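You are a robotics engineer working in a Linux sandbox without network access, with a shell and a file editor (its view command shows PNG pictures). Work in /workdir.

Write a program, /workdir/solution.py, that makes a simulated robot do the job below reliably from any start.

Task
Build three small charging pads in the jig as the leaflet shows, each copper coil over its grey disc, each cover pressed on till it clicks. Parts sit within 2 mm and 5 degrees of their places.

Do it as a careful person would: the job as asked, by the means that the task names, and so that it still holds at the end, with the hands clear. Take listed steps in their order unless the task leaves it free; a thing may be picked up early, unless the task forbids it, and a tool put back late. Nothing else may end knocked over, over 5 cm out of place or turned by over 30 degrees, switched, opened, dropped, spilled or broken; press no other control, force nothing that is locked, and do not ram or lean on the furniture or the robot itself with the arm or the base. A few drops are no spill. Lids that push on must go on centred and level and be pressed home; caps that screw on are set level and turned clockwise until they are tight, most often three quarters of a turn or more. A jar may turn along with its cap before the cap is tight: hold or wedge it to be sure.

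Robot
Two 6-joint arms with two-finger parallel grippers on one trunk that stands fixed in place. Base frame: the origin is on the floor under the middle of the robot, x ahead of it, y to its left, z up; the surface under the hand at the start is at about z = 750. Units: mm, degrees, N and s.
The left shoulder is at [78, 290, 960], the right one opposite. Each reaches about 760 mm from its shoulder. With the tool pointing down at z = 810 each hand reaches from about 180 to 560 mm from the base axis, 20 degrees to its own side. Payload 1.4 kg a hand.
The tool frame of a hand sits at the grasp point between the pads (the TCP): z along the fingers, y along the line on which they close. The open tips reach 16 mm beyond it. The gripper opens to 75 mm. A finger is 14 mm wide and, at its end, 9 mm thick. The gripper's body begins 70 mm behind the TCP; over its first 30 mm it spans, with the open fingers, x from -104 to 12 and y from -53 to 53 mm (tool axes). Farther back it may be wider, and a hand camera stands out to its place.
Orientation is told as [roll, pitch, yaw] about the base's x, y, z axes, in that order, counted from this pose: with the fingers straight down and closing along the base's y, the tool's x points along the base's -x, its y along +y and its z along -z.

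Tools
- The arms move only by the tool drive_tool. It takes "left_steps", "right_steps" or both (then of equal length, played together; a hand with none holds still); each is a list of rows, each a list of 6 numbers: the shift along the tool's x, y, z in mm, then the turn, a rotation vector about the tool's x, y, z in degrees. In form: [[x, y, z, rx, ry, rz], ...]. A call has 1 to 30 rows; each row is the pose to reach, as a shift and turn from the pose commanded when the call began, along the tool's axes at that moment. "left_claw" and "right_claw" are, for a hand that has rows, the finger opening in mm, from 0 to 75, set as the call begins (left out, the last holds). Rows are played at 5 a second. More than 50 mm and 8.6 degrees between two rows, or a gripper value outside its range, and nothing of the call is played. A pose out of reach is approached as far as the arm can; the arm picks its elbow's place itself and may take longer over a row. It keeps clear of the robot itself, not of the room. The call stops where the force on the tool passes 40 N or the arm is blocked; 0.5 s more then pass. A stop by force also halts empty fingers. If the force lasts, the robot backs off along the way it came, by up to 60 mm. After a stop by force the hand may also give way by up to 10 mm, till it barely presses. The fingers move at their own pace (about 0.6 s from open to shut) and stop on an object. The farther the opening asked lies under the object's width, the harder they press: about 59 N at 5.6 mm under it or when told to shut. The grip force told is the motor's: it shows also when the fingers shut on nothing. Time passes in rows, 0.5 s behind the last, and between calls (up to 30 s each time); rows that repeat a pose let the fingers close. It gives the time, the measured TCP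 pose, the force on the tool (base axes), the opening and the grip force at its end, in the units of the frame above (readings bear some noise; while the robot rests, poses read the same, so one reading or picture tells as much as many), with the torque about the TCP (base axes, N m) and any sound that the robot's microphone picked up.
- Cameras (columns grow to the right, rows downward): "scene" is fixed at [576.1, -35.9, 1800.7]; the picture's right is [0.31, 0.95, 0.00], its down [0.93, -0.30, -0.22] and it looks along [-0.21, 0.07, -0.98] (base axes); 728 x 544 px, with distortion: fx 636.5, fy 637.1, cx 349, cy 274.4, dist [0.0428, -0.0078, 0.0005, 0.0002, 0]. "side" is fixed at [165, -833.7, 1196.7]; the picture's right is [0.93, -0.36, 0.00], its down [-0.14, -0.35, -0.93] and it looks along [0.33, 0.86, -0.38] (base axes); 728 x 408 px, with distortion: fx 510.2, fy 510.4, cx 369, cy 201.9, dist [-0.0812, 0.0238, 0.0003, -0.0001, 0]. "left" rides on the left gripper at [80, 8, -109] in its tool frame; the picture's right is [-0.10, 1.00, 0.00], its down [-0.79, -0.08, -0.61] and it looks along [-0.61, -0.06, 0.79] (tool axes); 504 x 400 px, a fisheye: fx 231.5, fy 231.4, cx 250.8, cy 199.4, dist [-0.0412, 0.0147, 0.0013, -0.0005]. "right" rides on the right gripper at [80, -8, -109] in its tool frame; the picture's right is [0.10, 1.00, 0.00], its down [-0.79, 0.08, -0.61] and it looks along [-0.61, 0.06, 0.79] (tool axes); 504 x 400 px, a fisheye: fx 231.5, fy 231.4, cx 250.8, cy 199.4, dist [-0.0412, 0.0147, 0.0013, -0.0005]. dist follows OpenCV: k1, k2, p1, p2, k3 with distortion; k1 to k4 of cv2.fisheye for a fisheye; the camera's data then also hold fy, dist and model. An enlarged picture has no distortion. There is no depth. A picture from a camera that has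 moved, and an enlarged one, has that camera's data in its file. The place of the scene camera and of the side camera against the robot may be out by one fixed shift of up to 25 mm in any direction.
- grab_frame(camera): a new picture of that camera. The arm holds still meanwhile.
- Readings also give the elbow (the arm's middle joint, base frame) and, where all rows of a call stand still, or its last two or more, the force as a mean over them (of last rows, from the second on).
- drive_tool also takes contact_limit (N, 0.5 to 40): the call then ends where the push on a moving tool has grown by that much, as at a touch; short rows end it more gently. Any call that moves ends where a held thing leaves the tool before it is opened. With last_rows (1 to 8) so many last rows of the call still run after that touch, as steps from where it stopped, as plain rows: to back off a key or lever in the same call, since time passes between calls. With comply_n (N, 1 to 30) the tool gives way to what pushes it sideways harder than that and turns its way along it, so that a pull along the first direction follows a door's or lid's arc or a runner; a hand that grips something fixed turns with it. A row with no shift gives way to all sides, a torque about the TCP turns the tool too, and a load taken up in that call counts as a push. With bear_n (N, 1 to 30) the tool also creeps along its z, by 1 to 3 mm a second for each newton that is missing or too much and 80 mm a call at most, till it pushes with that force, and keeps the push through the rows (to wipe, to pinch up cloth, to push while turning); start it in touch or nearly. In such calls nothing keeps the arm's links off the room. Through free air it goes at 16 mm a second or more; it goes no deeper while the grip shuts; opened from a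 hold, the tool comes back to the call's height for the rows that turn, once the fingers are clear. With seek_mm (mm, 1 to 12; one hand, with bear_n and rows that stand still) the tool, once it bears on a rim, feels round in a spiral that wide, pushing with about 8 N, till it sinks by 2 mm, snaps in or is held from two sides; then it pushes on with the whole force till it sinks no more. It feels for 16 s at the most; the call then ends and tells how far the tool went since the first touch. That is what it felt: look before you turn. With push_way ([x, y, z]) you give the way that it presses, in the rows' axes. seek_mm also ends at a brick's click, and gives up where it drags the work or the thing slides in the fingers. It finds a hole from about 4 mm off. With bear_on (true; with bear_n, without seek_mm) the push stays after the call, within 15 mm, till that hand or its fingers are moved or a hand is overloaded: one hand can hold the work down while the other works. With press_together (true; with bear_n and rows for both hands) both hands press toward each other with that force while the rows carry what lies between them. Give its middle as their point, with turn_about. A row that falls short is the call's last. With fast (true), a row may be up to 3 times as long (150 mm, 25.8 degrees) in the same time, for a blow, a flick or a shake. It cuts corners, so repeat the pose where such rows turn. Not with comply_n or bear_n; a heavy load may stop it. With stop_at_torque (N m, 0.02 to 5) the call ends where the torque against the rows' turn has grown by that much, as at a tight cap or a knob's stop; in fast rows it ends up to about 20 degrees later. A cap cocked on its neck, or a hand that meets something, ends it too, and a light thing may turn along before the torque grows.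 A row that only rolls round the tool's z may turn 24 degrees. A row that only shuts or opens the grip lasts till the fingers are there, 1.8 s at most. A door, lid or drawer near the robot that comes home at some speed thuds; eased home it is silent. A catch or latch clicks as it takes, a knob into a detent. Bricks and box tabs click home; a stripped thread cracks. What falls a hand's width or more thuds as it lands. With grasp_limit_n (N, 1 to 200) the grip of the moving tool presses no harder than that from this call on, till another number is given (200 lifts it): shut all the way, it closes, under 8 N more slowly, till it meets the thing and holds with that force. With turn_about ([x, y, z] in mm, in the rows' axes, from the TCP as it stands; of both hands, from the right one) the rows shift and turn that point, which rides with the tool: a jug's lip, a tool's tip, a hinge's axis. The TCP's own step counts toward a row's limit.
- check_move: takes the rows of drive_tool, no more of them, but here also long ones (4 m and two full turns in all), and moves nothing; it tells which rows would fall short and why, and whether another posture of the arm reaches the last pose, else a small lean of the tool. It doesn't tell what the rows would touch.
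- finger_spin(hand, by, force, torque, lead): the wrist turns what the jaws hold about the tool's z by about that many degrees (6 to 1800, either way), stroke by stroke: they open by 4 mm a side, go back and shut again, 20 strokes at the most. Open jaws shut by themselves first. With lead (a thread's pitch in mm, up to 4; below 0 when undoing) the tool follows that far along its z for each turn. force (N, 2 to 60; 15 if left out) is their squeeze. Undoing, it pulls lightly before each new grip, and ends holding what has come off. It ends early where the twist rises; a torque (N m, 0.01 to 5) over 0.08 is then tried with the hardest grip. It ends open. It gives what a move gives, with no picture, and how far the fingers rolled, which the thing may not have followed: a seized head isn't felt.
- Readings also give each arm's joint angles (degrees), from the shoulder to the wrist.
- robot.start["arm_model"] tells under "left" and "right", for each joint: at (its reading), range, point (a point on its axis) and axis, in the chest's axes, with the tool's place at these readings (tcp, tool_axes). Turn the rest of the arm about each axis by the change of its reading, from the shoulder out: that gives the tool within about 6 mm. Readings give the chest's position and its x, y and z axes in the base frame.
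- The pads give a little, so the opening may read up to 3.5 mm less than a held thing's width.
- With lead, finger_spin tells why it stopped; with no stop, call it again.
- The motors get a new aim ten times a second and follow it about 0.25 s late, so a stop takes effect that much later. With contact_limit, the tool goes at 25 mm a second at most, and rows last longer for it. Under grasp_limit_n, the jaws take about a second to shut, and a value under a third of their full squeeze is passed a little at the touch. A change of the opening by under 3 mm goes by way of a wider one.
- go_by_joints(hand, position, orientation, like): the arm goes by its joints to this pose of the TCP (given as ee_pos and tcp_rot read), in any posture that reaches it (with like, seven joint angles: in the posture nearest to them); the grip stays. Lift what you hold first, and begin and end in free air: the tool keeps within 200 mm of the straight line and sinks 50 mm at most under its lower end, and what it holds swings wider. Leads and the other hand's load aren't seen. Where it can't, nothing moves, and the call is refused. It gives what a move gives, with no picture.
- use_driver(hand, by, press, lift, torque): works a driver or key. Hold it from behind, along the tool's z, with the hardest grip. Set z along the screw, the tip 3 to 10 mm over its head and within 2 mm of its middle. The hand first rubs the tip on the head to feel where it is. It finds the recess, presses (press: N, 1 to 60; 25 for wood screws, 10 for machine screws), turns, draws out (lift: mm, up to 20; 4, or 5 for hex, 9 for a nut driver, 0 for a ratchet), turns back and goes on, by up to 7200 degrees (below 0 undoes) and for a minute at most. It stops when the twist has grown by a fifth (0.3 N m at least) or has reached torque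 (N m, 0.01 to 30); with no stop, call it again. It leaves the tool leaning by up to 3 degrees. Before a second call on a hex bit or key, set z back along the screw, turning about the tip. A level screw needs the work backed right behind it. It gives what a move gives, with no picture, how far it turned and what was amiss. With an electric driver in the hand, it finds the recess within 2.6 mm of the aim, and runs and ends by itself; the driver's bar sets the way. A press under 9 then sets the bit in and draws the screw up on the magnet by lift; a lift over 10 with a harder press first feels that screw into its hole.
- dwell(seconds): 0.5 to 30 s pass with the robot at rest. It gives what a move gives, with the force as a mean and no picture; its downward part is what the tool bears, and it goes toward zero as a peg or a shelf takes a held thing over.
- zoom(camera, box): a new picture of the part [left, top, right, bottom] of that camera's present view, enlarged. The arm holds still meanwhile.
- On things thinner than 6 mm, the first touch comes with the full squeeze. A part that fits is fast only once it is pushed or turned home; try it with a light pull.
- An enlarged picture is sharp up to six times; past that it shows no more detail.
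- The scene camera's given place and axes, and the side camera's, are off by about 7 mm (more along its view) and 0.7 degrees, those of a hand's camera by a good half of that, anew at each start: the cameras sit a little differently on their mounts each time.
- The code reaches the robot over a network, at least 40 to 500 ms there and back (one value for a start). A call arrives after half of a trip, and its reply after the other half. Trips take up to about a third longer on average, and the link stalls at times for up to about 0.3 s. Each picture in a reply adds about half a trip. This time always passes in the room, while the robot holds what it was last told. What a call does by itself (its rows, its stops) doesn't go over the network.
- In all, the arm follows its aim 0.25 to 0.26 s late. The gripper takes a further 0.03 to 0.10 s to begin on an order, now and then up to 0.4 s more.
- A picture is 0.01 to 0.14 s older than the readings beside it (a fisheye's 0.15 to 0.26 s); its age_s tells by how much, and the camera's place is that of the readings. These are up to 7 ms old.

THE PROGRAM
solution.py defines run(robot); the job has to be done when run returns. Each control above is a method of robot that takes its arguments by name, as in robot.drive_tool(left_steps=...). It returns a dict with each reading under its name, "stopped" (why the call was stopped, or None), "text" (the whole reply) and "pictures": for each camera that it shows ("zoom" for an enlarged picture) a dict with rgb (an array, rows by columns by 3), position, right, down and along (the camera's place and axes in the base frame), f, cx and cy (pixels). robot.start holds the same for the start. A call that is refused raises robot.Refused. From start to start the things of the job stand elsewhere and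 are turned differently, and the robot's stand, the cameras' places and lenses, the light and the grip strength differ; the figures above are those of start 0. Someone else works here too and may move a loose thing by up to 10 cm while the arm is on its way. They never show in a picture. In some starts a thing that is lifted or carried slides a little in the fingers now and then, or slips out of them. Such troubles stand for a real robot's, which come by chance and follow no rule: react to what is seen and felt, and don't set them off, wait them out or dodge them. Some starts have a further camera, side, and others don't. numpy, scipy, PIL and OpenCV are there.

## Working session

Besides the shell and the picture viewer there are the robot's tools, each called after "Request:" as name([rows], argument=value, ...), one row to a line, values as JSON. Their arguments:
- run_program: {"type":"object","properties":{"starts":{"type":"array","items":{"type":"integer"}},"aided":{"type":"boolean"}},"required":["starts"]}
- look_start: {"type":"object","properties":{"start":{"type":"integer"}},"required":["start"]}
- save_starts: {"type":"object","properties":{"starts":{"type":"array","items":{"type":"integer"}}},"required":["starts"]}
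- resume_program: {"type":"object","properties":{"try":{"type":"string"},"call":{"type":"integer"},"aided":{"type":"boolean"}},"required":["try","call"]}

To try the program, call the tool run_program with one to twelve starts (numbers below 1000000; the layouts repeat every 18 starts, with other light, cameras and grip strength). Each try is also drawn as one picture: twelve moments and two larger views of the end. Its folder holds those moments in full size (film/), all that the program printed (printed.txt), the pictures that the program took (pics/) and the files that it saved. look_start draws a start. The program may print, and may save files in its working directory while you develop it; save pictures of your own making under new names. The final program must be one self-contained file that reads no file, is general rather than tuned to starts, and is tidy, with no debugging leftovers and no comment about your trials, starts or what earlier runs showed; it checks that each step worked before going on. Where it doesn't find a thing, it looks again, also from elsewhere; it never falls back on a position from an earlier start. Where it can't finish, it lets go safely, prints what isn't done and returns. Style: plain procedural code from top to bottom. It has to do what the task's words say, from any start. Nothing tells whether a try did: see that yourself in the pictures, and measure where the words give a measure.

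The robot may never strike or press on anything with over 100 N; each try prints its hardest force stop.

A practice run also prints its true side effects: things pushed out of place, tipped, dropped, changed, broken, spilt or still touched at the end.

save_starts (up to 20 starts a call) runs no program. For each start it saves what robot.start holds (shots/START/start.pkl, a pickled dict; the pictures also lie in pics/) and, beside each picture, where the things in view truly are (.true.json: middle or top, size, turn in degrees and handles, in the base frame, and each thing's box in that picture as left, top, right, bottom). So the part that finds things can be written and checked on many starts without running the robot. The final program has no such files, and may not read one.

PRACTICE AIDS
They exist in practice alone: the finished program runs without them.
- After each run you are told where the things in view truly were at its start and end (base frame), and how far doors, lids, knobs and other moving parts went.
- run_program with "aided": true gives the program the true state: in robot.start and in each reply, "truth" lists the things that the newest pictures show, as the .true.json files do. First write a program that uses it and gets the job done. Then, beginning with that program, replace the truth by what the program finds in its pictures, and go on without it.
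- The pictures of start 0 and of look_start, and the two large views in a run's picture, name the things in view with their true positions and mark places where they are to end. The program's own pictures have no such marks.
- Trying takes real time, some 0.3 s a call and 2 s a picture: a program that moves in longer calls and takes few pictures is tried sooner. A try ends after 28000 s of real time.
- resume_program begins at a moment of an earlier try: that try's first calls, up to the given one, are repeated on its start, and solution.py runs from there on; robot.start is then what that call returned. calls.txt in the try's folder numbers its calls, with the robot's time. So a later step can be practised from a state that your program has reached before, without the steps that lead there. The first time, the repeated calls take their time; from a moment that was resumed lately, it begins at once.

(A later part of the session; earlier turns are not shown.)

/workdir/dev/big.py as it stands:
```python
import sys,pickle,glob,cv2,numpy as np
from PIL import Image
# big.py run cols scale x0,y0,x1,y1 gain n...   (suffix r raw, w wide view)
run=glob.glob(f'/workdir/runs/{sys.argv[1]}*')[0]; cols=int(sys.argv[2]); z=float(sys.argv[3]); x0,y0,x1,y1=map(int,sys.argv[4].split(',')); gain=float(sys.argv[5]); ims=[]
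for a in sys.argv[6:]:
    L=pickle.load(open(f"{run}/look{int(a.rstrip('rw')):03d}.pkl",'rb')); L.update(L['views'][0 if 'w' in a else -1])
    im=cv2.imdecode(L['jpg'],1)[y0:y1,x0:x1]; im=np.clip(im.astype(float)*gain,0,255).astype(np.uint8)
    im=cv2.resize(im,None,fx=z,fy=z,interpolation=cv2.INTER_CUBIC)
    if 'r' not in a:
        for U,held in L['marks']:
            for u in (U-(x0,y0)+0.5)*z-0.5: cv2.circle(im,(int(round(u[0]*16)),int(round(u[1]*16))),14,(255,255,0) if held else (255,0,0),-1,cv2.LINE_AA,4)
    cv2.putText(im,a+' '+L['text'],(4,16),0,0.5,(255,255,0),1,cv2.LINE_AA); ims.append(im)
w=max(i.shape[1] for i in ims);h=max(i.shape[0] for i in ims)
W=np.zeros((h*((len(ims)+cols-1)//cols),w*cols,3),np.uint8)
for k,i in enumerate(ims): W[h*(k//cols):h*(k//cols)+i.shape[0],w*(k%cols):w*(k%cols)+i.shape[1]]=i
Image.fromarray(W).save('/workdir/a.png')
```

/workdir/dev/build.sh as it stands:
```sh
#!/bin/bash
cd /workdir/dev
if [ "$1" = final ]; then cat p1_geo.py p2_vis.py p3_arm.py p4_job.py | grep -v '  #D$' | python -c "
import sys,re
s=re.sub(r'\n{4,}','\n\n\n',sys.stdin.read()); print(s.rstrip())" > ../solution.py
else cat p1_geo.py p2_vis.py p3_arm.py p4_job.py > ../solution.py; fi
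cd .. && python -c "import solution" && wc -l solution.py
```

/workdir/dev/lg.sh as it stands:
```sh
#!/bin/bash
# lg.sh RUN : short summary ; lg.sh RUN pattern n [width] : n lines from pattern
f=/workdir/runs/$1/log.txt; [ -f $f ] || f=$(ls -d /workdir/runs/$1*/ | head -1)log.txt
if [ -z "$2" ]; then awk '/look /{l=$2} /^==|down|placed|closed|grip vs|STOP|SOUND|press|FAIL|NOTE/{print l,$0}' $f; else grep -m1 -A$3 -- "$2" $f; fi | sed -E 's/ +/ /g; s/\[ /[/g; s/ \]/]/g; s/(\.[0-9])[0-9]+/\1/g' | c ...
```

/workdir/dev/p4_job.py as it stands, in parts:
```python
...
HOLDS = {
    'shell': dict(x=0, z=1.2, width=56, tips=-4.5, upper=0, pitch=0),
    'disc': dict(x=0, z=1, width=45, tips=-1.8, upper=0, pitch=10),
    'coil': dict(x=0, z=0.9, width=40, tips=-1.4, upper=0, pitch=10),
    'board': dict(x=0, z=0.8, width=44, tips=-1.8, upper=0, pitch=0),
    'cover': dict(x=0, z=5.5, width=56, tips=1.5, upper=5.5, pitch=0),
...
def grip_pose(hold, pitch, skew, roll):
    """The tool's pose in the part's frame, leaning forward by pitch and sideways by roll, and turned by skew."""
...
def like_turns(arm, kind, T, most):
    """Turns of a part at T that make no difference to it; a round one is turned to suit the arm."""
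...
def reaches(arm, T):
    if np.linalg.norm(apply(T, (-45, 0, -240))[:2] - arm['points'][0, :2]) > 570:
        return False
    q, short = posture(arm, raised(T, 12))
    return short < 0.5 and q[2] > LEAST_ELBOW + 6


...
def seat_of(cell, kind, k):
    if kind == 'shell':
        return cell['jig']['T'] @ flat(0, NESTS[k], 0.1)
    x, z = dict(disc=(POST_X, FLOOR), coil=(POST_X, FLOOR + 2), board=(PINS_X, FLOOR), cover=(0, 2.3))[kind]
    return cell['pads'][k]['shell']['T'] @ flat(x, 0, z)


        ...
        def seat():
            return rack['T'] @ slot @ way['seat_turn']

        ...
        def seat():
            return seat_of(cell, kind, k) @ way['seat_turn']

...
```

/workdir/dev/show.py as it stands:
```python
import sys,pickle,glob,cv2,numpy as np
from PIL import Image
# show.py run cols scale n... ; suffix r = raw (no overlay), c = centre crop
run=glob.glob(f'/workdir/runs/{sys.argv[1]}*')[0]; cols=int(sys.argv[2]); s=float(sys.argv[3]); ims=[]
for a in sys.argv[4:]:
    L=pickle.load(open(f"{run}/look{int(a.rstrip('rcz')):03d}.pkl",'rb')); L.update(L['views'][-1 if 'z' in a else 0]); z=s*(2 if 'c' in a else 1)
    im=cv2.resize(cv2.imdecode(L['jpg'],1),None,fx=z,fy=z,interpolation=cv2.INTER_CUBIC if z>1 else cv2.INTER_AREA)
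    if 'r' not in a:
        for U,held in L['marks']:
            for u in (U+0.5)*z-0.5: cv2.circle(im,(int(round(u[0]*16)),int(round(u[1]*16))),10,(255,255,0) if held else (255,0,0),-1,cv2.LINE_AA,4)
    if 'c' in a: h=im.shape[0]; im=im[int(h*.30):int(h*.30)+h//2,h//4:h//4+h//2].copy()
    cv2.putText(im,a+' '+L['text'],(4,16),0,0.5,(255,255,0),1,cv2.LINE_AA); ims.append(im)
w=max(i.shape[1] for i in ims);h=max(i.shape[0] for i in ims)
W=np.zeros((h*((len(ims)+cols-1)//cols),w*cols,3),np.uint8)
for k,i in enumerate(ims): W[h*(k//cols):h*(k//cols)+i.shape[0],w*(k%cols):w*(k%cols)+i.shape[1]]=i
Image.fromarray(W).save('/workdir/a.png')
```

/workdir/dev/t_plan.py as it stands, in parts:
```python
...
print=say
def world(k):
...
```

```bash
cd /workdir
for s in 1 6 7 14; do echo "#### $s"; awk '/look /{l=$2} /^==|grip vs|NOTE|STOP/{print l,$0}' runs/019_start$s/log.txt | sed -E 's/ +/ /g; s/\[ /[/g; s/ \]/]/g; s/(\.[0-9])[0-9]+/\1/g' | grep -v "^[0-9]* == shell" | cut -c1-90 | head -34; done
```

```text
#### 1
7 grip vs plan [-0.0 0.0 -0.2 -0.1 -0.2 0.1] width 55.1 tips 4.8
18 grip vs plan [0.3 -0.0 -0.3 1.9 -0.3 -0.0] width 55.3 tips 5.7
34 grip vs plan [-0.0 -0.0 0.4 2.1 -0.4 0.0] width 54.9 tips 5.1
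34 NOTE grip changed [-0.0 0.1 -3.9 1.8 -1.1 0.6] 0.6 0.5
47 == disc [592.0 186.0 766.] nest 0 left (15, 0, 0) 266.6
54 grip vs plan [0.5 0.0 0.3 -2.4 -0.7 0.5] width 43.3 tips 2.2
61 == disc [590.4 109.9 766.] nest 1 left (20, 0, 0) 350.4
65 grip vs plan [-3.7 -0.0 -2.3 -0.2 -0.2 -0.0] width 43.9 tips 5.3
71 == disc [589.6 34.0 766.] nest 2 left (25, 0, 0) 418.7
80 grip vs plan [-0.4 0.0 1.7 0.1 0.1 -0.4] width 43.6 tips 0.5
85 NOTE grip changed [33.7 -0.1 -0.3 0.0 28.3 0.3] 0.6 0.5
87 NOTE grip changed [-0.3 0.9 -0.5 3.9 -3.9 -0.3] 0.5 0.6
91 NOTE grip changed [5.9 -6.0 -0.0 -0.9 1.1 0.1] 0.4 0.5
96 NOTE grip changed [-22.3 -0.3 -0.8 0.9 -1.3 0.5] 0.4 0.5
97 NOTE grip changed [58.2 4.6 -0.6 0.4 2.9 -0.0] 0.4 0.4
98 NOTE slipped disc 28.1 608.8 [347.9 -117.5 798.9]
98 STOPPED stopped in row 24 (left hand): the held thing left the tool; the commanded pose
98 == coil [584.3 -193.4 766.] nest 0 right (15, 0, 0) 619.7
107 NOTE grip changed [1.6 0.1 -1.0 -2.2 9.7 -0.1] 0.4 1.0
108 grip vs plan [0.4 -0.0 3.0 0.5 10.1 0.1] width 38.6 tips -1.0
112 NOTE grip changed [32.8 0.7 0.2 0.4 29.7 -0.0] 0.5 0.5
113 NOTE grip changed [-10.3 -0.5 -0.5 -0.3 -1.3 0.1] 0.4 0.5
114 NOTE grip changed [0.4 -0.2 1.7 0.5 -3.0 -0.1] 0.5 0.5
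115 NOTE grip changed [71.8 0.7 1.0 -1.0 -0.2 0.1] 0.5 0.5
116 NOTE grip changed [70.8 -3.7 0.8 0.8 -3.3 -0.1] 0.7 0.5
119 NOTE grip changed [-0.3 -0.4 -2.6 1.0 0.5 -0.1] 0.7 0.7
123 NOTE grip changed [-0.4 0.3 -2.7 1.9 0.0 -0.2] 0.5 0.7
124 NOTE grip changed [-0.3 -0.5 -2.0 -2.0 -6.9 -0.0] 0.3 0.5
126 NOTE grip changed [-1.1 0.2 -6.1 -0.8 -4.3 -0.0] 0.1 0.5
127 NOTE grip changed [0.8 -0.3 7.9 -1.7 4.7 0.2] 0.2 0.5
129 NOTE grip changed [-1.0 0.1 -5.7 -1.4 -3.0 -0.0] 0.1 0.5
130 NOTE grip changed [0.7 -2.0 6.2 -1.9 -3.3 -0.0] 0.1 0.5
132 NOTE grip changed [1.0 -1.1 8.3 6.7 4.7 -0.0] 0.5 0.5
135 NOTE grip changed [-0.1 1.2 -1.6 -3.3 0.5 0.4] 0.6 0.6
#### 6
8 grip vs plan [-0.0 0.0 -0.5 -0.4 -1.2 0.2] width 55.2 tips 5.3
21 grip vs plan [0.1 0.0 -0.7 -1.1 0.1 0.0] width 54.9 tips 5.7
33 grip vs plan [-0.0 0.0 -0.1 -1.2 -0.2 0.4] width 54.9 tips 5.3
39 == disc [527.9 145.7 766.] nest 0 left (10, 0, 0) 223.2
48 grip vs plan [-1.0 -0.0 1.7 -0.0 -0.0 0.2] width 43.8 tips 0.3
53 == disc [527.1 70.5 766.] nest 1 left (15, 0, 0) 299.8
60 grip vs plan [-1.0 -0.0 -0.3 0.8 -0.1 -0.8] width 43.9 tips 2.7
67 == disc [526.5 -4.9 766.] nest 2 right (20, 0, 0) 381.3
75 grip vs plan [-0.3 0.1 1.3 -0.1 -0.8 0.7] width 43.4 tips 0.8
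76 NOTE grip changed [28.1 -0.0 -0.6 0.2 32.5 -0.3] 0.5 0.5
77 NOTE grip changed [-7.3 1.8 0.4 -1.2 0.0 0.3] 0.4 0.5
80 NOTE grip changed [71.3 -3.4 2.2 -0.4 1.0 0.1] 0.3 0.5
81 NOTE grip changed [12.5 16.3 1.2 -6.0 -9.1 1.2] 0.4 0.5
82 NOTE grip changed [-75.8 -1.6 1.2 4.3 8.1 0.0] 0.4 0.5
83 NOTE grip changed [-10.1 -9.9 -0.2 -1.1 -5.4 -0.2] 0.4 0.4
84 NOTE grip changed [161.2 34.3 2.4 0.6 23.5 1.0] 0.3 0.4
87 NOTE grip changed [0.1 -1.4 0.9 -1.7 10. 1.2] 0.1 0.4
88 NOTE grip changed [0.3 -0.5 2.6 -0.5 5.7 0.2] 0.1 0.4
92 NOTE grip changed [-0.3 1.3 -1.8 3.0 -2.3 -1.2] 0.2 0.4
93 NOTE grip changed [-0.7 1.0 -4.4 3.5 -5.1 -1.4] 0.2 0.4
94 NOTE grip changed [0.4 -1.8 3.5 -2.3 4.6 1.0] 0.2 0.4
95 NOTE grip changed [0.3 0.0 3.5 0.2 5.6 -0.0] 0.2 0.4
96 NOTE grip changed [0.1 0.9 0.3 3.6 -10.8 -1.4] 0.1 0.4
97 NOTE grip changed [0.4 -1.7 3.8 -2.4 4.2 1.0] 0.2 0.4
98 NOTE grip changed [0.1 0.7 0.7 3.7 -10.9 -1.4] 0.2 0.4
99 NOTE grip changed [-1.1 1.4 -3.7 -0.5 4.9 0.0] 0.1 0.4
100 NOTE grip changed [0.2 3.7 3.2 -0.3 6.6 0.4] 0.2 0.4
101 NOTE grip changed [0.3 0.0 1.6 0.0 -6.7 -0.1] 0.3 0.4
102 NOTE grip changed [-1.0 -0.6 -5.6 0.3 -0.8 -0.1] 0.3 0.4
103 NOTE grip changed [-1.2 2.1 -5.5 -0.0 3.3 0.1] 0.4 0.4
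105 NOTE grip changed [0.2 -2.3 1.3 1.3 -0.1 -0.4] 0.3 0.4
108 NOTE grip changed [1.3 -0.1 5.5 -0.6 7.1 0.2] 0.1 0.3
109 NOTE grip changed [-0.0 1.5 0.1 3.6 -0.3 -1.2] 0.1 0.3
110 NOTE grip changed [-0.3 2.2 -1.3 -0.7 0.1 0.2] 0.3 0.3
#### 7
7 grip vs plan [0.0 -0.0 -0.2 2.8 -0.7 -0.1] width 54.9 tips 6.1
17 grip vs plan [0.4 0.0 -0.3 -0.9 0.3 0.7] width 55.3 tips 5.3
23 == fetch [626.9 336.6 766.] left (20, -90, 0)
26 STOPPED stopped in row 2 (left hand): the held thing left the tool; the commanded pose 
26 == fetch [626.6 336.6 766.] left (20, -90, 0)
31 grip vs plan [1.0 0.1 0.4 -0.2 0.8 -0.1] width 7.1 tips -5.5
43 grip vs plan [0.2 -0.0 -0.6 1.0 0.7 -0.4] width 55.2 tips 5.6
44 NOTE grip changed [0.0 0.0 -2.7 0.6 -1.8 -0.1] 0.5 0.5
64 == disc [591.7 182.8 766.] nest 0 left (15, 0, 0) 339.8
74 == disc [592.1 183.3 766.] nest 0 left (15, 0, 0) 384.3
81 grip vs plan [-1.0 -0.0 0.4 0.5 -0.4 0.0] width 43.6 tips 1.8
87 == disc [592.0 106.8 766.] nest 1 left (20, 0, 0) 450.9
93 grip vs plan [1.1 -0.0 1.2 0.3 -0.5 -0.0] width 43.4 tips 0.4
94 NOTE grip changed [25.8 -1.9 1.6 -0.4 34.9 0.2] 0.6 0.5
102 NOTE grip changed [45.8 -0.4 -1.3 -0.1 0.1 0.0] 0.4 0.4
103 NOTE grip changed [71.5 5.8 1.1 1.9 -13.5 -0.3] 0.4 0.4
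104 NOTE grip changed [-50.6 -10.8 0.0 -2.0 6.0 0.3] 0.5 0.4
105 NOTE grip changed [-4.7 17.1 0.4 2.0 2.4 -0.3] 0.4 0.5
106 NOTE grip changed [21.4 -2.5 -0.2 -0.0 -6.2 0.3] 0.4 0.5
109 NOTE grip changed [-31.7 -14.2 0.2 1.3 7.3 -0.3] 0.4 0.4
110 NOTE grip changed [7.8 3.5 0.5 0.5 -6.7 0.3] 0.4 0.4
112 NOTE grip changed [-15.8 0.6 1.2 -1.1 0.4 0.1] 0.4 0.4
114 NOTE grip changed [26.9 7.0 1.5 1.3 -3.5 -0.1] 0.4 0.4
117 NOTE grip changed [-15.6 5.8 0.3 1.2 8.9 -0.1] 0.4 0.4
118 NOTE grip changed [-14.5 -2.3 0.8 0.9 -7.1 0.1] 0.4 0.4
119 NOTE grip changed [-24.5 -13.3 0.9 1.2 1.9 -0.1] 0.4 0.4
120 NOTE grip changed [10.3 0.0 0.6 -0.0 2.1 -0.3] 0.4 0.4
121 NOTE grip changed [1.9 10.9 -0.0 -0.6 -5.3 0.4] 0.4 0.4
122 NOTE grip changed [0.4 3.6 0.8 -5.4 -1.3 0.4] 0.4 0.4
123 NOTE grip changed [-21.6 -6. -0.4 1.7 4.3 -0.2] 0.4 0.4
124 NOTE grip changed [3.1 -7.5 1.3 2.5 -1.7 -0.2] 0.4 0.4
126 NOTE slipped disc 27.4 754.1 [470.4 -28.5 834.4]
126 STOPPED stopped in row 4 (left hand): the held thing left the tool; the commanded pose
126 == disc [592.7 30.9 766.] nest 2 left (25, 0, 0) 763.3
#### 14
7 grip vs plan [0.3 0. -0.5 0.7 0.6 0.0] width 55.0 tips 5.4
19 grip vs plan [1.0 -0.0 -0.9 1.4 -1.1 0.1] width 54.7 tips 6.2
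29 grip vs plan [-0.7 0.0 -0.8 -2.8 -0.2 0.2] width 55.3 tips 6.7
38 == disc [519.8 227.2 766.] nest 0 left (10, 0, 0) 211.3
42 grip vs plan [-2.2 0.0 1.0 -0.0 0.6 0.2] width 43.7 tips 1.2
48 == disc [520.9 150.8 766.] nest 1 left (10, 0, 0) 277.6
53 grip vs plan [-1.1 -0.0 1.8 0.3 0.8 0.3] width 43.6 tips 0.3
59 == disc [522.3 75.0 766.] nest 2 left (10, 0, 0) 349.6
65 grip vs plan [-0.3 -0.0 0.7 0.9 -0.4 -0.4] width 44.0 tips 1.5
74 == coil [525.6 -151.4 766.] nest 1 right (10, 0, 0) 440.7
81 NOTE grip changed [-0.3 0.0 -1.4 -7.7 23.2 -0.1] 0.4 1.0
82 grip vs plan [-0.5 0.0 2.3 0.2 24.5 -0.0] width 38.7 tips 1.0
82 NOTE grip changed [-31.9 11.1 -2.1 -0.0 31.3 -0.0] 0.6 0.5
83 NOTE grip changed [13.5 4.6 -0.3 -0.0 -1.7 0.0] 0.5 0.6
84 NOTE grip changed [16.2 -15.4 -0.4 0.7 22.6 -0.3] 0.3 0.5
85 NOTE grip changed [18.2 -16.7 -0.4 0.5 -30.1 -0.4] 0.4 0.5
86 NOTE grip changed [2.8 13.8 2.2 -1.0 -0.1 0.1] 0.5 0.5
87 NOTE grip changed [9.0 -0.9 -0.5 0.6 -5.6 -0.0] 0.5 0.5
89 NOTE grip changed [62.9 -3.4 2.2 -0.5 2.3 0.1] 0.4 0.5
90 NOTE grip changed [22.9 6.6 1.3 0.5 -5.8 -0.1] 0.6 0.5
92 NOTE grip changed [-42.6 0.2 0.4 -1.6 0.6 0.2] 0.5 0.6
93 NOTE grip changed [-36.1 -4.7 0.6 -0.5 2.0 0.2] 0.5 0.5
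94 NOTE grip changed [-16.8 6.2 0.5 0.0 1.3 0.2] 0.5 0.5
96 NOTE grip changed [33.4 -1.9 -0.5 0.4 -2.8 -0.1] 0.5 0.5
97 NOTE grip changed [-13.0 3.9 -0.6 -0.9 -0.5 0.1] 0.5 0.5
98 NOTE grip changed [-15.7 -5.6 0.1 -0.2 -0.7 0.0] 0.5 0.5
99 NOTE grip changed [-33.6 3.8 -0.3 0.4 3.8 -0.0] 0.2 0.5
101 NOTE grip changed [-10.5 0.1 -0.1 -0.3 -0.6 0.0] 0.5 0.5
102 NOTE grip changed [-5.0 2.0 -0.5 -0.1 2.4 -0.0] 0.5 0.5
104 NOTE grip changed [30. -0.4 -0.4 -0.0 -2.1 0.0] 0.5 0.6
105 NOTE grip changed [-6.1 1.6 -0.6 -0.3 -1. 0.0] 0.5 0.5
106 NOTE grip changed [-15.2 -4.2 -0.5 0.1 1.3 -0.0] 0.5 0.5
107 NOTE grip changed [-9.8 1.3 -0.8 0.2 1.2 -0.0] 0.5 0.5
108 NOTE grip changed [-1.7 -0.3 -6.1 3.0 2.2 -0.5] 0.2 0.5
```

```bash
cd /workdir; sed -i 's#run=glob.glob(f./workdir/runs/{sys.argv\[1\]}\*.)\[0\]#run=sorted(glob.glob(f"/workdir/runs/{sys.argv[1]}*"),key=len)[0]#' dev/show.py dev/big.py dev/t_grip.py; grep -n "glob" dev/show.py dev/big.py | cut -c1-150; python dev/show.py 019_start1 3 1 65z 80z 85z 86zr 108z 108zr
```

```text
dev/show.py:1:import sys,pickle,glob,cv2,numpy as np
dev/show.py:4:run=sorted(glob.glob(f"/workdir/runs/{sys.argv[1]}*"),key=len)[0]; cols=int(sys.argv[2]); s=float(sys.argv[3]); ims=[]
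dev/big.py:1:import sys,pickle,glob,cv2,numpy as np
dev/big.py:4:run=sorted(glob.glob(f"/workdir/runs/{sys.argv[1]}*"),key=len)[0]; cols=int(sys.argv[2]); z=float(sys.argv[3]); x0,y0,x1,y1=map(int,sys.a
```

View /workdir/a.png

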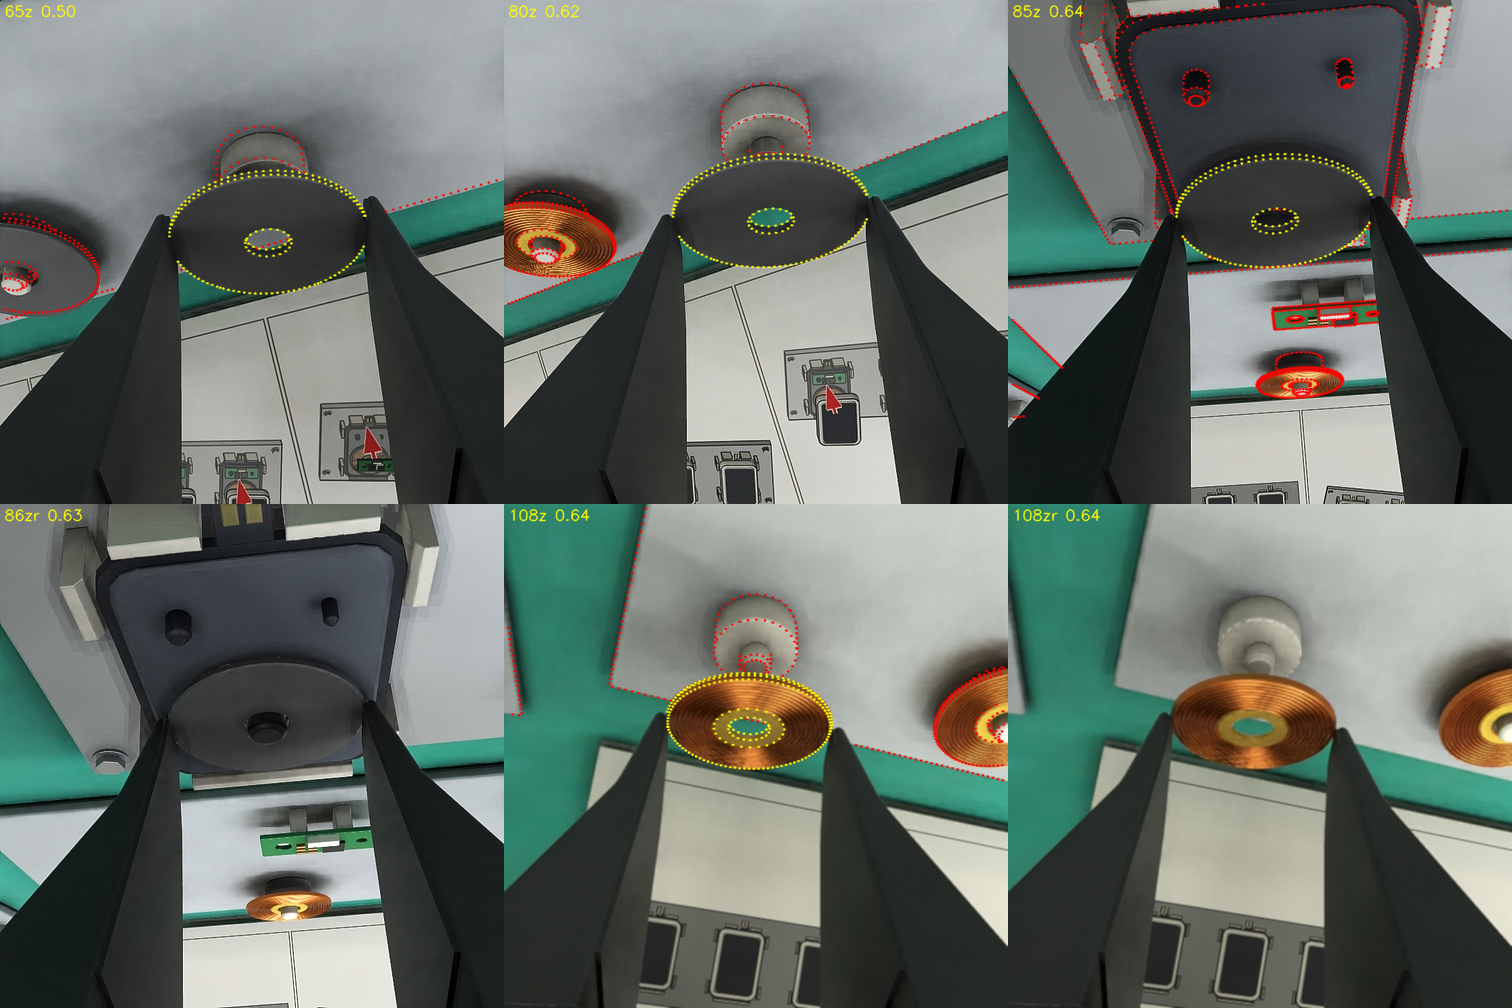

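```bash
cd /workdir; python dev/show.py 019_start14 4 0.75 80z 81z 82z 82zr 83zr 84zr 85zr 86zr; dev/lg.sh 019_start14 "== coil" 40 170 | grep -v "^ look" | tail -16
```

```text
 move 494.9s dq [-0. -1.6 -2.6 4.4 -0.0 -0.0] miss [0.0 0.3 0.3 -0.3 0. -0.0] [-1.2 -0.3 -4.5]
 NOTE grip changed [-0.3 0.0 -1.4 -7.7 23.2 -0.1] 0.4 1.0
 grip vs plan [-0.5 0.0 2.3 0.2 24.5 -0.0] width 38.7 tips 1.0
 move 503.0s dq [38.7 -25.9 40.2 -26.4 27.6 51.0] miss [-0.0 0.5 -0.5 0.2 -0.0 -0.2] [0.7 0.5 -1.7]
 NOTE grip changed [-31.9 11.1 -2.1 -0.0 31.3 -0.0] 0.6 0.5
 move 511.7s dq [-5.4 6.1 -3.0 -3.7 -3.6 -4.2] miss [-0.0 0.2 0.0 -0.0 -0.1 0.2] [-0.5 -0.6 -2.5]
 NOTE grip changed [13.5 4.6 -0.3 -0.0 -1.7 0.0] 0.5 0.6
 servo [11.1 1.2 -3.7 -0. -0.3 0.1]
 move 519.9s dq [0. -1.0 2.0 0. -2.3 0.7] miss [0.0 -0.1 0.3 -0.0 -0.0 0.1] [-1.5 -0.4 -0.1]
 NOTE grip changed [16.2 -15.4 -0.4 0.7 22.6 -0.3] 0.3 0.5
 servo [14.1 -16.9 -0.7 1.2 -4.2 0.1]
 move 527.1s dq [2. 2.9 -6.1 7.4 -1.5 2.7] miss [-0.0 -0.0 0.0 -0.0 0.0 -0.0] [0.5 0.0 0.3]
 NOTE grip changed [18.2 -16.7 -0.4 0.5 -30.1 -0.4] 0.4 0.5
 servo [16.9 -17.8 -1.0 0.5 2.7 0.1]
 move 534.5s dq [4.2 0.4 -0.1 0. 3.4 3.5] miss [-0.0 -0.0 -0.1 0.2 0.1 0.0] [0.4 -0.0 0.7]
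 NOTE grip changed [2.8 13.8 2.2 -1.0 -0.1 0.1] 0.5 0.5
```

View /workdir/a.png

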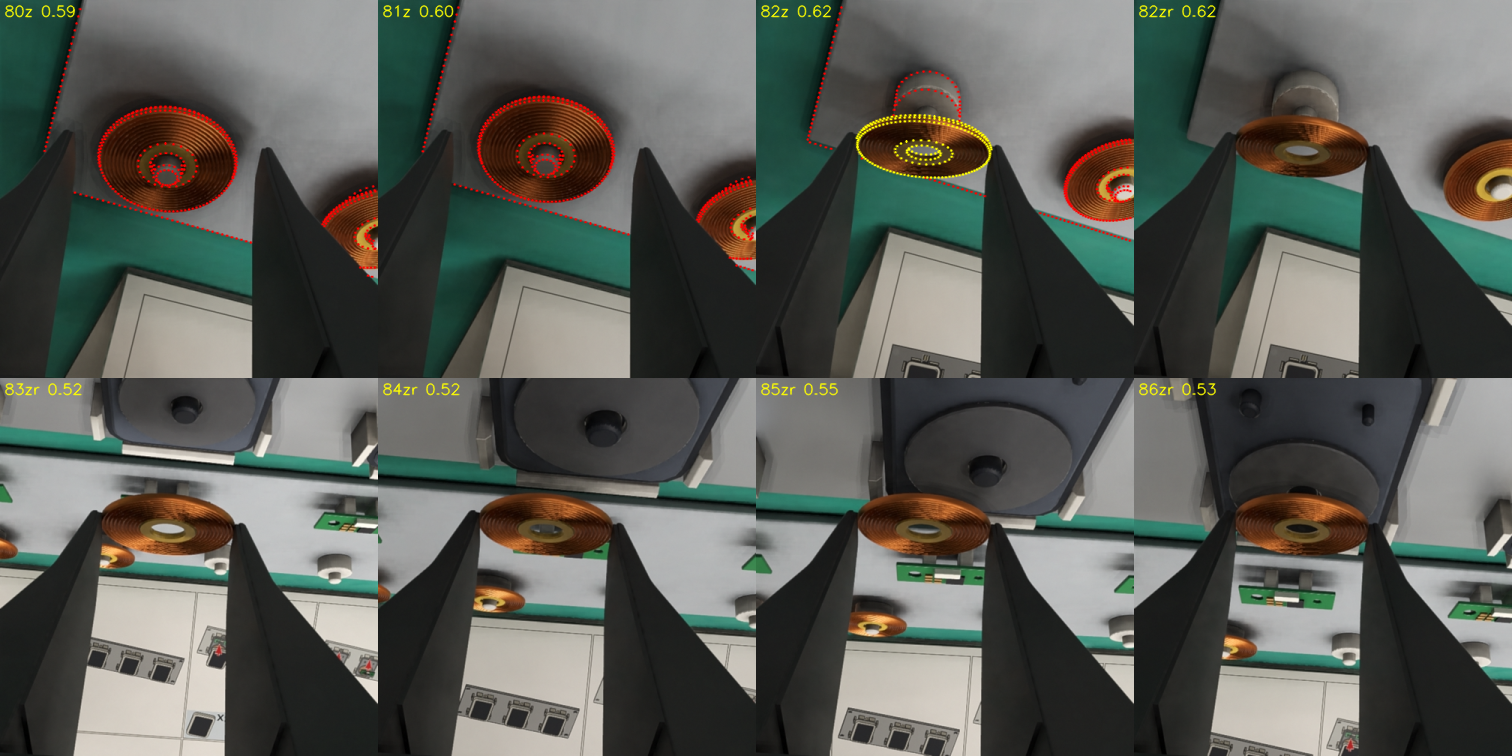

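```bash
cd /workdir; for r in 006_start0 008_start4 010_start4 012_start4 015_start4 018_start0; do echo $r; grep -n "grasp_limit\|GRIP_FORCE =\|force=" runs/$r/solution.py | cut -c1-160 | head -8; done; for r in 015_start4 016_start4 017_start4 018_start0 018_start6 018_start9; do echo $r; awk '/^==/{k=$2} /grip vs/{if(k=="coil"||k=="disc"||k=="board")print k,$0}' runs/$r/log.txt | sed -E 's/ +/ /g; s/\[ /[/g; s/ \]/]/g; s/(\.[0-9])[0-9]+/\1/g'; done
```

```text
006_start0
008_start4
010_start4
012_start4
941:    set_claw(cell, arm, 0, grasp_limit_n=14)
015_start4
970:    set_claw(cell, arm, 0, grasp_limit_n=14)
018_start0
981:    set_claw(cell, arm, 0, grasp_limit_n=14)
015_start4
disc grip vs plan [-1.6 -0.2 1.0 0.2 -0.6 -0.1] after lift [-0.3 0.1 -0.0 0.1 0.8 -0.0] width 43.6
disc grip vs plan [-0.7 -0.0 -0.4 0.0 -0.4 -0.7] after lift [-0.2 0.0 -0. 0.0 0.5 0.0] width 43.8
disc grip vs plan [-1.6 -0.1 -0.6 0.6 0.4 0.0] after lift [-0.1 -0.0 0.0 0.2 0.3 -0.0] width 43.5
coil grip vs plan [-0.4 -0.1 -0.1 -0.0 0.2 -0.6] after lift [-0.3 0.0 -0.1 0.6 0.3 -0.1] width 38.7
coil grip vs plan [-0.0 -0.2 -0.1 -0.5 0.6 0.1] after lift [-0.4 0.1 -0.1 0.2 0.5 -0.0] width 39.3
coil grip vs plan [-1.3 -0.2 -0.4 -0.4 -0.4 0.4] after lift [-0.5 0.0 -0.2 0.8 0.1 -0.1] width 38.8
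board grip vs plan [-1.2 0.0 -0.3 0.2 0.0 -1.3] after lift [0.0 -0. 0.0 0.1 0.3 0.0] width 43.0
board grip vs plan [0.4 -0.0 0.5 0.1 0.2 -1.1] after lift [-0.0 -0.0 0.0 0.0 0.7 0.0] width 43.2
board grip vs plan [0.9 0.0 0.7 0.2 0.8 -0.6] after lift [-0.0 -0.0 0.0 0.1 0.4 0.0] width 42.8
016_start4
017_start4
018_start0
disc grip vs plan [0.2 -0.0 -0.3 -0.3 1.6 -0.1] after lift [-0.5 0.0 0.5 0.2 0.1 0.0] width 44.1
disc grip vs plan [0.1 -0.1 0.0 0.6 0.2 0.3] after lift [-0.4 0.0 0.3 0.3 0.3 0.] width 44.2
disc grip vs plan [0.7 -0.0 0.8 -0.2 0.6 -0.3] after lift [-0.5 0.0 0.4 0.1 0.7 0.0] width 43.6
coil grip vs plan [0.7 0.0 0.6 -0.9 1. -0.0] after lift [0.1 -0.0 -0.3 0. 0.0 -0.0] width 39.1
coil grip vs plan [-0.7 0.0 -0.3 -0.1 0.5 -0.0] after lift [0.1 -0.0 -0.1 0.0 0.1 0.] width 39.1
coil grip vs plan [-0.3 -0.0 -0.5 0.2 -1.6 0.4] after lift [-2.1 -0.0 -0.1 0.6 3.2 -0.2] width 38.9
board grip vs plan [-0.1 0.0 0.1 0.7 1.4 -0.7] after lift [0.0 -0.0 -0.0 0.5 0.0 0.2] width 43.2
board grip vs plan [0.1 -0.0 -0.5 0.3 2.1 -0.0] after lift [0.0 -0.0 -0.0 0.2 0.0 0.1] width 43.1
board grip vs plan [-1.1 0.1 -0.2 -0.2 0.7 -0.1] after lift [0.1 -0.0 -0.2 0.1 0.1 0.0] width 43.0
018_start6
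disc grip vs plan [-0.9 0.0 -0.3 0.2 0.5 0.] after lift [-0.5 -0.0 0.5 0.0 0.3 -0.1] width 44.0
disc grip vs plan [-1.5 -0.0 -0.6 0.9 0.1 -0.4] after lift [-0.5 -0.0 0.6 0.0 0.0 -0.1] width 44.2
disc grip vs plan [0.7 -0.0 0.1 0.1 -0.9 -0.1] after lift [-1.0 0.0 0.4 0.1 2.1 -0.0] width 44.0
coil grip vs plan [-1.0 0.0 -0.4 -0.3 0.8 -0.3] after lift [0.1 -0.0 -0.1 -0.0 0.1 0.0] width 38.6
coil grip vs plan [-0.4 -0.0 -0.9 0.3 -1.4 -0.4] after lift [-0.5 0.0 -0.0 0.0 2.4 -0.0] width 38.9
coil grip vs plan [0.3 0.0 1.2 0.1 1.0 -0.4] after lift [0. -0.0 -0.0 0.2 -0.1 -0.1] width 38.8
board grip vs plan [0.8 0.0 0.7 -0.6 0.5 0.2] after lift [0.0 0.0 -0.0 -0.2 0.1 -0.1] width 43.2
board grip vs plan [-1.1 -0.0 -0.7 -1.8 1.1 0.5] after lift [0.0 0.0 -0.1 -0.5 0.3 -0.3] width 43.5
board grip vs plan [-0.1 0.0 0.0 -0.6 1.1 0.0] after lift [0.0 0.0 -0.0 -0.4 0.1 -0.3] width 43.4
018_start9
```

```bash
cd /workdir; cat dev/t_plan.py; echo ----; cat dev/t_far.py; ls shots | tr '\n' ' '; cat dev/t_survey.py
```

```text
import sys,json,glob
sys.path.insert(0,'..')
from solution import *
print=say
def world(k):
    S=pickle.load(open(f'../shots/{k}/start.pkl','rb')); tr={}
    for f in glob.glob(f'../shots/{k}/pics/*.true.json'):
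        J=json.load(open(f)); J=J if isinstance(J,list) else J.get('things',J)
        for t in J: tr[(t['name'],tuple(t['centre']))]=t
    bodies=[]
    for (n,c),t in sorted(tr.items()):
        kind={'bottom shell':'shell','circuit board':'board','copper coil':'coil','ferrite disc':'disc','top cover':'cover'}.get(n)
        if kind:
            T=flat(c[0],c[1],766,t['turn']+90 if 'turn' in t else [v for kk,v in t.items() if 'turn' in kk or 'yaw' in kk][0]+90)
            if kind=='shell': T=T@flat(6,0,0)
            bodies.append(dict(kind=kind,T=T,model=MODELS[kind]))
    P=[b['T'] for b in bodies if b['kind']=='board']; jig=dict(kind='jig',T=flat(*np.mean([T[:3,3] for T in P],0)-[108,0,0],0))
    cell=dict(arms=[make_arm(S,n) for n in('left','right')],bodies=bodies,jig=jig,pads=[dict(shell=dict(T=jig['T']@flat(0,y,0))) for y in NESTS])
    return cell
if __name__=='__main__':
  for k in map(int,sys.argv[1:]):
    cell=world(k); t=time.time(); s=''
    for kind in ('shell','disc','coil','board','cover'):
        parts=[b for b in cell['bodies'] if b['kind']==kind]
        s+=' | '+kind+' '+' '.join(','.join((w['arm']['name'][0]+str(w['pitch'])+'p'*(w['hold']['cost']>0)) if w else '-' for w in [plan(cell,p,seat_of(cell,kind,n)) for n in range(3)]) for p in parts)
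    print(k,s,'%.1f'%(time.time()-t))
----
from t_plan import *
def ok(arm,T,least):
    if np.linalg.norm(apply(T,(-45,0,-240))[:2]-arm['points'][0,:2])>570: return False
    arm['limits'][0,2]=least-6; q,short=posture(arm,raised(T,12)); return short<.5 and q[2]>least
for k,kind in ((3,'cover'),(14,'cover'),(13,'shell'),(7,'shell'),(16,'shell')):
    cell=world(k); p=sorted([b for b in cell['bodies'] if b['kind']==kind],key=lambda b:b['T'][0,3])[2]; arm=cell['arms'][int(p['T'][1,3]<0)]
    for least in (33,24):
      s=''
      for skew in (0,8,16,24):
        best=None
        for roll in range(0,24):
            for pitch,S,a,b in itertools.product((10,0,25,-12),like_turns(arm,kind,p['T'],[0]),(1,-1),(1,-1)):
                if ok(arm,p['T']@S@grip_pose(kind,pitch,skew*a,roll*b),least): best=(roll,pitch); break
            if best: break
        s+=' skew %d: %s'%(skew,best)
      print(k,kind,least,s)
0 1 10 11 12 13 14 15 16 17 2 3 4 5 6 7 8 9 import sys,time
exec(open('p1_geo.py').read()+open('p2_vis.py').read())
from PIL import Image
class Fake:
    def __init__(s,k): s.start=pickle.load(open(f'../shots/{k}/start.pkl','rb'))
    def zoom(s,camera,box):
        c=s.start['pictures']['scene']; K=np.array([[c['f'],0,c['cx']],[0,c['fy'],c['cy']],[0,0,1]])
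        z=728/(box[2]-box[0]); N=np.array([[c['f']*z,0,(c['cx']-box[0])*z],[0,c['f']*z,(c['cy']-box[1])*z],[0,0,1]])
        m=cv2.initUndistortRectifyMap(K,np.array(c['dist']),None,N,(728,544),cv2.CV_32FC1)
        return dict(pictures=dict(zoom=dict(c,rgb=cv2.remap(c['rgb'],*m,cv2.INTER_CUBIC),f=N[0,0],cx=N[0,2],cy=N[1,2])))
for k in map(int,sys.argv[1:]):
    t=time.time(); r=survey(Fake(k)); print(k,time.time()-t)
```

```bash
cd /workdir/dev; ./build.sh; cat > t_plan2.py <<'E'
from t_plan import *
# least pitch per (part,nest), any arm, up to 40
for k in map(int,sys.argv[1:]):
    cell=world(k); s='%2d jig %d,%d sh %d,%d'%(k,*cell['jig']['T'][:2,3],*cell['arms'][0]['points'][0,:2])
    for kind in ('shell','disc','coil','board','cover'):
        parts=[b for b in cell['bodies'] if b['kind']==kind]; s+=' | '+kind[:3]
        for p in parts:
            o=[]
            for n in range(3):
                best='-'; seat=seat_of(cell,kind,n)
                for pitch in range(HOLDS[kind]['pitch'],41,5):
                    G=grip_pose(HOLDS[kind],pitch,0,0)
                    a=[arm['name'][0] for arm in cell['arms'] if any(reaches(arm,p['T']@S@G) for S in like_turns(arm,kind,p['T'],[35])) and any(reaches(arm,seat@S@G) for S in like_turns(arm,kind,seat,[0,30]))]
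                    if a: best=a[0]+str(pitch); break
                o.append(best)
            s+=' '+','.join(o)
    print(s,flush=True)
E
export OMP_NUM_THREADS=1; (python t_plan2.py 0 1 2 3 4 5 6 7 8 > /tmp/a.txt & python t_plan2.py 9 10 11 12 13 14 15 16 17 > /tmp/b.txt; wait); cat /tmp/a.txt /tmp/b.txt
```

```text
1335 solution.py
 0 jig 343,-14 sh 60,300 | she l0,l0,l5 l0,l0,l5 l0,l0,l5 | dis l10,l10,l10 l15,l15,l15 l10,l10,l10 | coi r15,r15,r15 r10,r10,r10 r10,r10,r10 | boa l0,l0,l0 r0,r0,r0 r0,r0,r0 | cov r0,r0,r0 r0,r0,r0 r0,r0,r0
 1 jig 401,5 sh 59,300 | she l0,l0,l15 l0,l0,l15 l30,l30,l30 | dis l25,l25,l25 l20,l20,l20 l15,l15,l15 | coi r15,r15,r15 r20,r20,r20 r30,r30,r30 | boa r10,r5,r5 l15,l15,l15 l5,l5,l5 | cov r15,r0,r0 r15,r0,r0 -,-,-
 2 jig 393,3 sh 59,299 | she l0,l0,l10 l0,l0,l10 -,-,- | dis l25,l25,l25 l20,l20,l20 l15,l15,l15 | coi r15,r15,r15 r20,r20,r20 r25,r25,r25 | boa l15,l15,l15 l5,l5,l5 r10,r5,r5 | cov r15,r0,r0 r15,r0,r0 -,-,-
 3 jig 405,25 sh 60,300 | she l0,l0,l10 l0,l0,l10 -,-,- | dis l15,l15,l15 l20,l20,l20 l25,l25,l25 | coi r30,r30,r30 r25,r25,r25 r20,r20,r20 | boa l5,l5,l5 l15,l15,l15 r15,r10,r10 | cov r20,r0,r0 r20,r0,r0 -,-,-
 4 jig 310,1 sh 59,300 | she l0,l0,l0 l0,l0,l0 l0,l0,l0 | dis l10,l10,l10 l10,l10,l10 l10,l10,l10 | coi r10,r10,r10 r10,r10,r10 r10,r10,r10 | boa l0,l0,l0 l0,l0,l0 r0,r0,r0 | cov r0,r0,r0 r0,r0,r0 r0,r0,r0
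 5 jig 355,-45 sh 60,300 | she l0,l0,l20 l0,l0,l20 l0,l0,l20 | dis r20,r20,r20 l15,l15,l15 l10,l10,l15 | coi r10,r10,r10 r10,r10,r10 r15,r15,r15 | boa r0,r0,r0 r0,r0,r0 l0,l0,l10 | cov r0,r0,r0 r0,r0,r0 -,-,-
 6 jig 354,-48 sh 60,300 | she l0,l0,l20 l0,l0,l20 l0,l0,l20 | dis r20,r20,r20 l15,l15,l20 l10,l10,l20 | coi r10,r10,r10 r10,r10,r10 r15,r15,r15 | boa r0,r0,r0 r0,r0,r0 l0,l0,l15 | cov r0,r0,r0 r0,r0,r0 r0,r0,r0
 7 jig 405,-15 sh 59,300 | she l0,l0,l20 l0,l0,l20 -,-,- | dis l15,l15,l20 l25,l25,l25 l30,l30,l30 | coi r25,r25,r25 r20,r20,r20 r15,r15,r15 | boa l5,l5,l15 r15,r15,r15 r5,r5,r5 | cov r10,r0,r0 r10,r0,r0 r10,r0,r0
 8 jig 407,29 sh 59,299 | she l0,l0,l10 l0,l0,l10 l0,l0,l10 | dis l25,l25,l25 l20,l20,l20 l15,l15,l15 | coi r20,r20,r20 r25,r25,r25 r30,r30,r30 | boa r20,r10,r10 l15,l15,l15 l5,l5,l5 | cov r25,r0,r0 r25,r0,r0 r25,r0,r0
 9 jig 348,-61 sh 59,300 | she l0,l0,l20 l0,l0,l20 l0,l0,l20 | dis l15,l15,l20 l10,l10,l20 r20,r20,r20 | coi r10,r10,r10 r10,r10,r10 r10,r10,r10 | boa l0,l0,r10 r0,r0,r0 r0,r0,r0 | cov r0,r0,r0 r0,r0,r0 r0,r0,r0
10 jig 353,2 sh 59,300 | she l0,l0,l0 l0,l0,l0 -,-,- | dis l20,l20,l20 l10,l10,l10 l10,l10,l10 | coi r10,r10,r10 r10,r10,r10 r20,r20,r20 | boa r0,r0,r0 l5,l5,l5 l0,l0,l0 | cov r5,r0,r0 r5,r0,r0 r5,r0,r0
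11 jig 360,99 sh 60,299 | she l0,l0,l0 l0,l0,l0 l0,l0,l0 | dis l10,l10,l10 l10,l10,l10 l10,l10,l10 | coi r30,r15,r15 l25,r20,r20 l15,l15,l15 | boa l10,l10,l10 l0,l0,l0 l0,l0,l0 | cov l25,r5,r0 r40,r5,r0 r40,r5,r0
12 jig 348,54 sh 60,300 | she l0,l0,l0 l0,l0,l0 l0,l0,l0 | dis l10,l10,l10 l10,l10,l10 l10,l10,l10 | coi r20,r10,r10 r20,r15,r15 l20,l20,l20 | boa l15,r0,r0 l0,l0,l0 l0,l0,l0 | cov r20,r0,r0 r20,r0,r0 r20,r0,r0
13 jig 405,-60 sh 59,300 | she l0,l5,l35 l0,l5,l35 -,-,- | dis r30,r30,r30 l25,l25,l25 l20,l20,l25 | coi r15,r15,r15 r20,r20,r20 r25,r25,r25 | boa r0,r0,r0 r10,r10,r10 l15,l15,r25 | cov r0,r0,r0 r0,r0,r0 r30,r30,r30
14 jig 344,37 sh 60,300 | she l0,l0,l0 l0,l0,l0 l0,l0,l0 | dis l10,l10,l10 l10,l10,l10 l10,l10,l10 | coi l20,l20,l20 r15,r15,r15 r15,r10,r10 | boa l0,l0,l0 l0,l0,l0 r5,r0,r0 | cov r15,r0,r0 r15,r0,r0 -,-,-
15 jig 346,-69 sh 60,299 | she l0,l0,r35 l0,l0,l25 l0,l0,l25 | dis r15,r15,r15 l15,l15,l20 l10,l10,l20 | coi r10,r10,r10 r10,r10,r10 r10,r10,r10 | boa r0,r0,r0 r0,r0,r0 l0,l0,r10 | cov r0,r0,r0 r0,r0,r0 r0,r0,r0
16 jig 409,-68 sh 60,299 | she l0,l10,- l0,l10,l35 -,-,- | dis r30,r30,r30 l30,l30,l30 l20,l20,l30 | coi r15,r15,r15 r20,r20,r20 r25,r25,r25 | boa r0,r0,r0 r10,r10,r10 l15,l15,r25 | cov r0,r0,r0 r0,r0,r0 r0,r0,r0
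17 jig 355,-60 sh 59,300 | she l0,l0,l25 l0,l0,l25 l0,l0,- | dis r20,r20,r20 l15,l15,l20 l10,l10,l20 | coi r10,r10,r10 r10,r10,r10 r15,r15,r15 | boa r0,r0,r0 r0,r0,r0 l0,l0,r15 | cov r0,r0,r0 r0,r0,r0 r0,r0,r0
```

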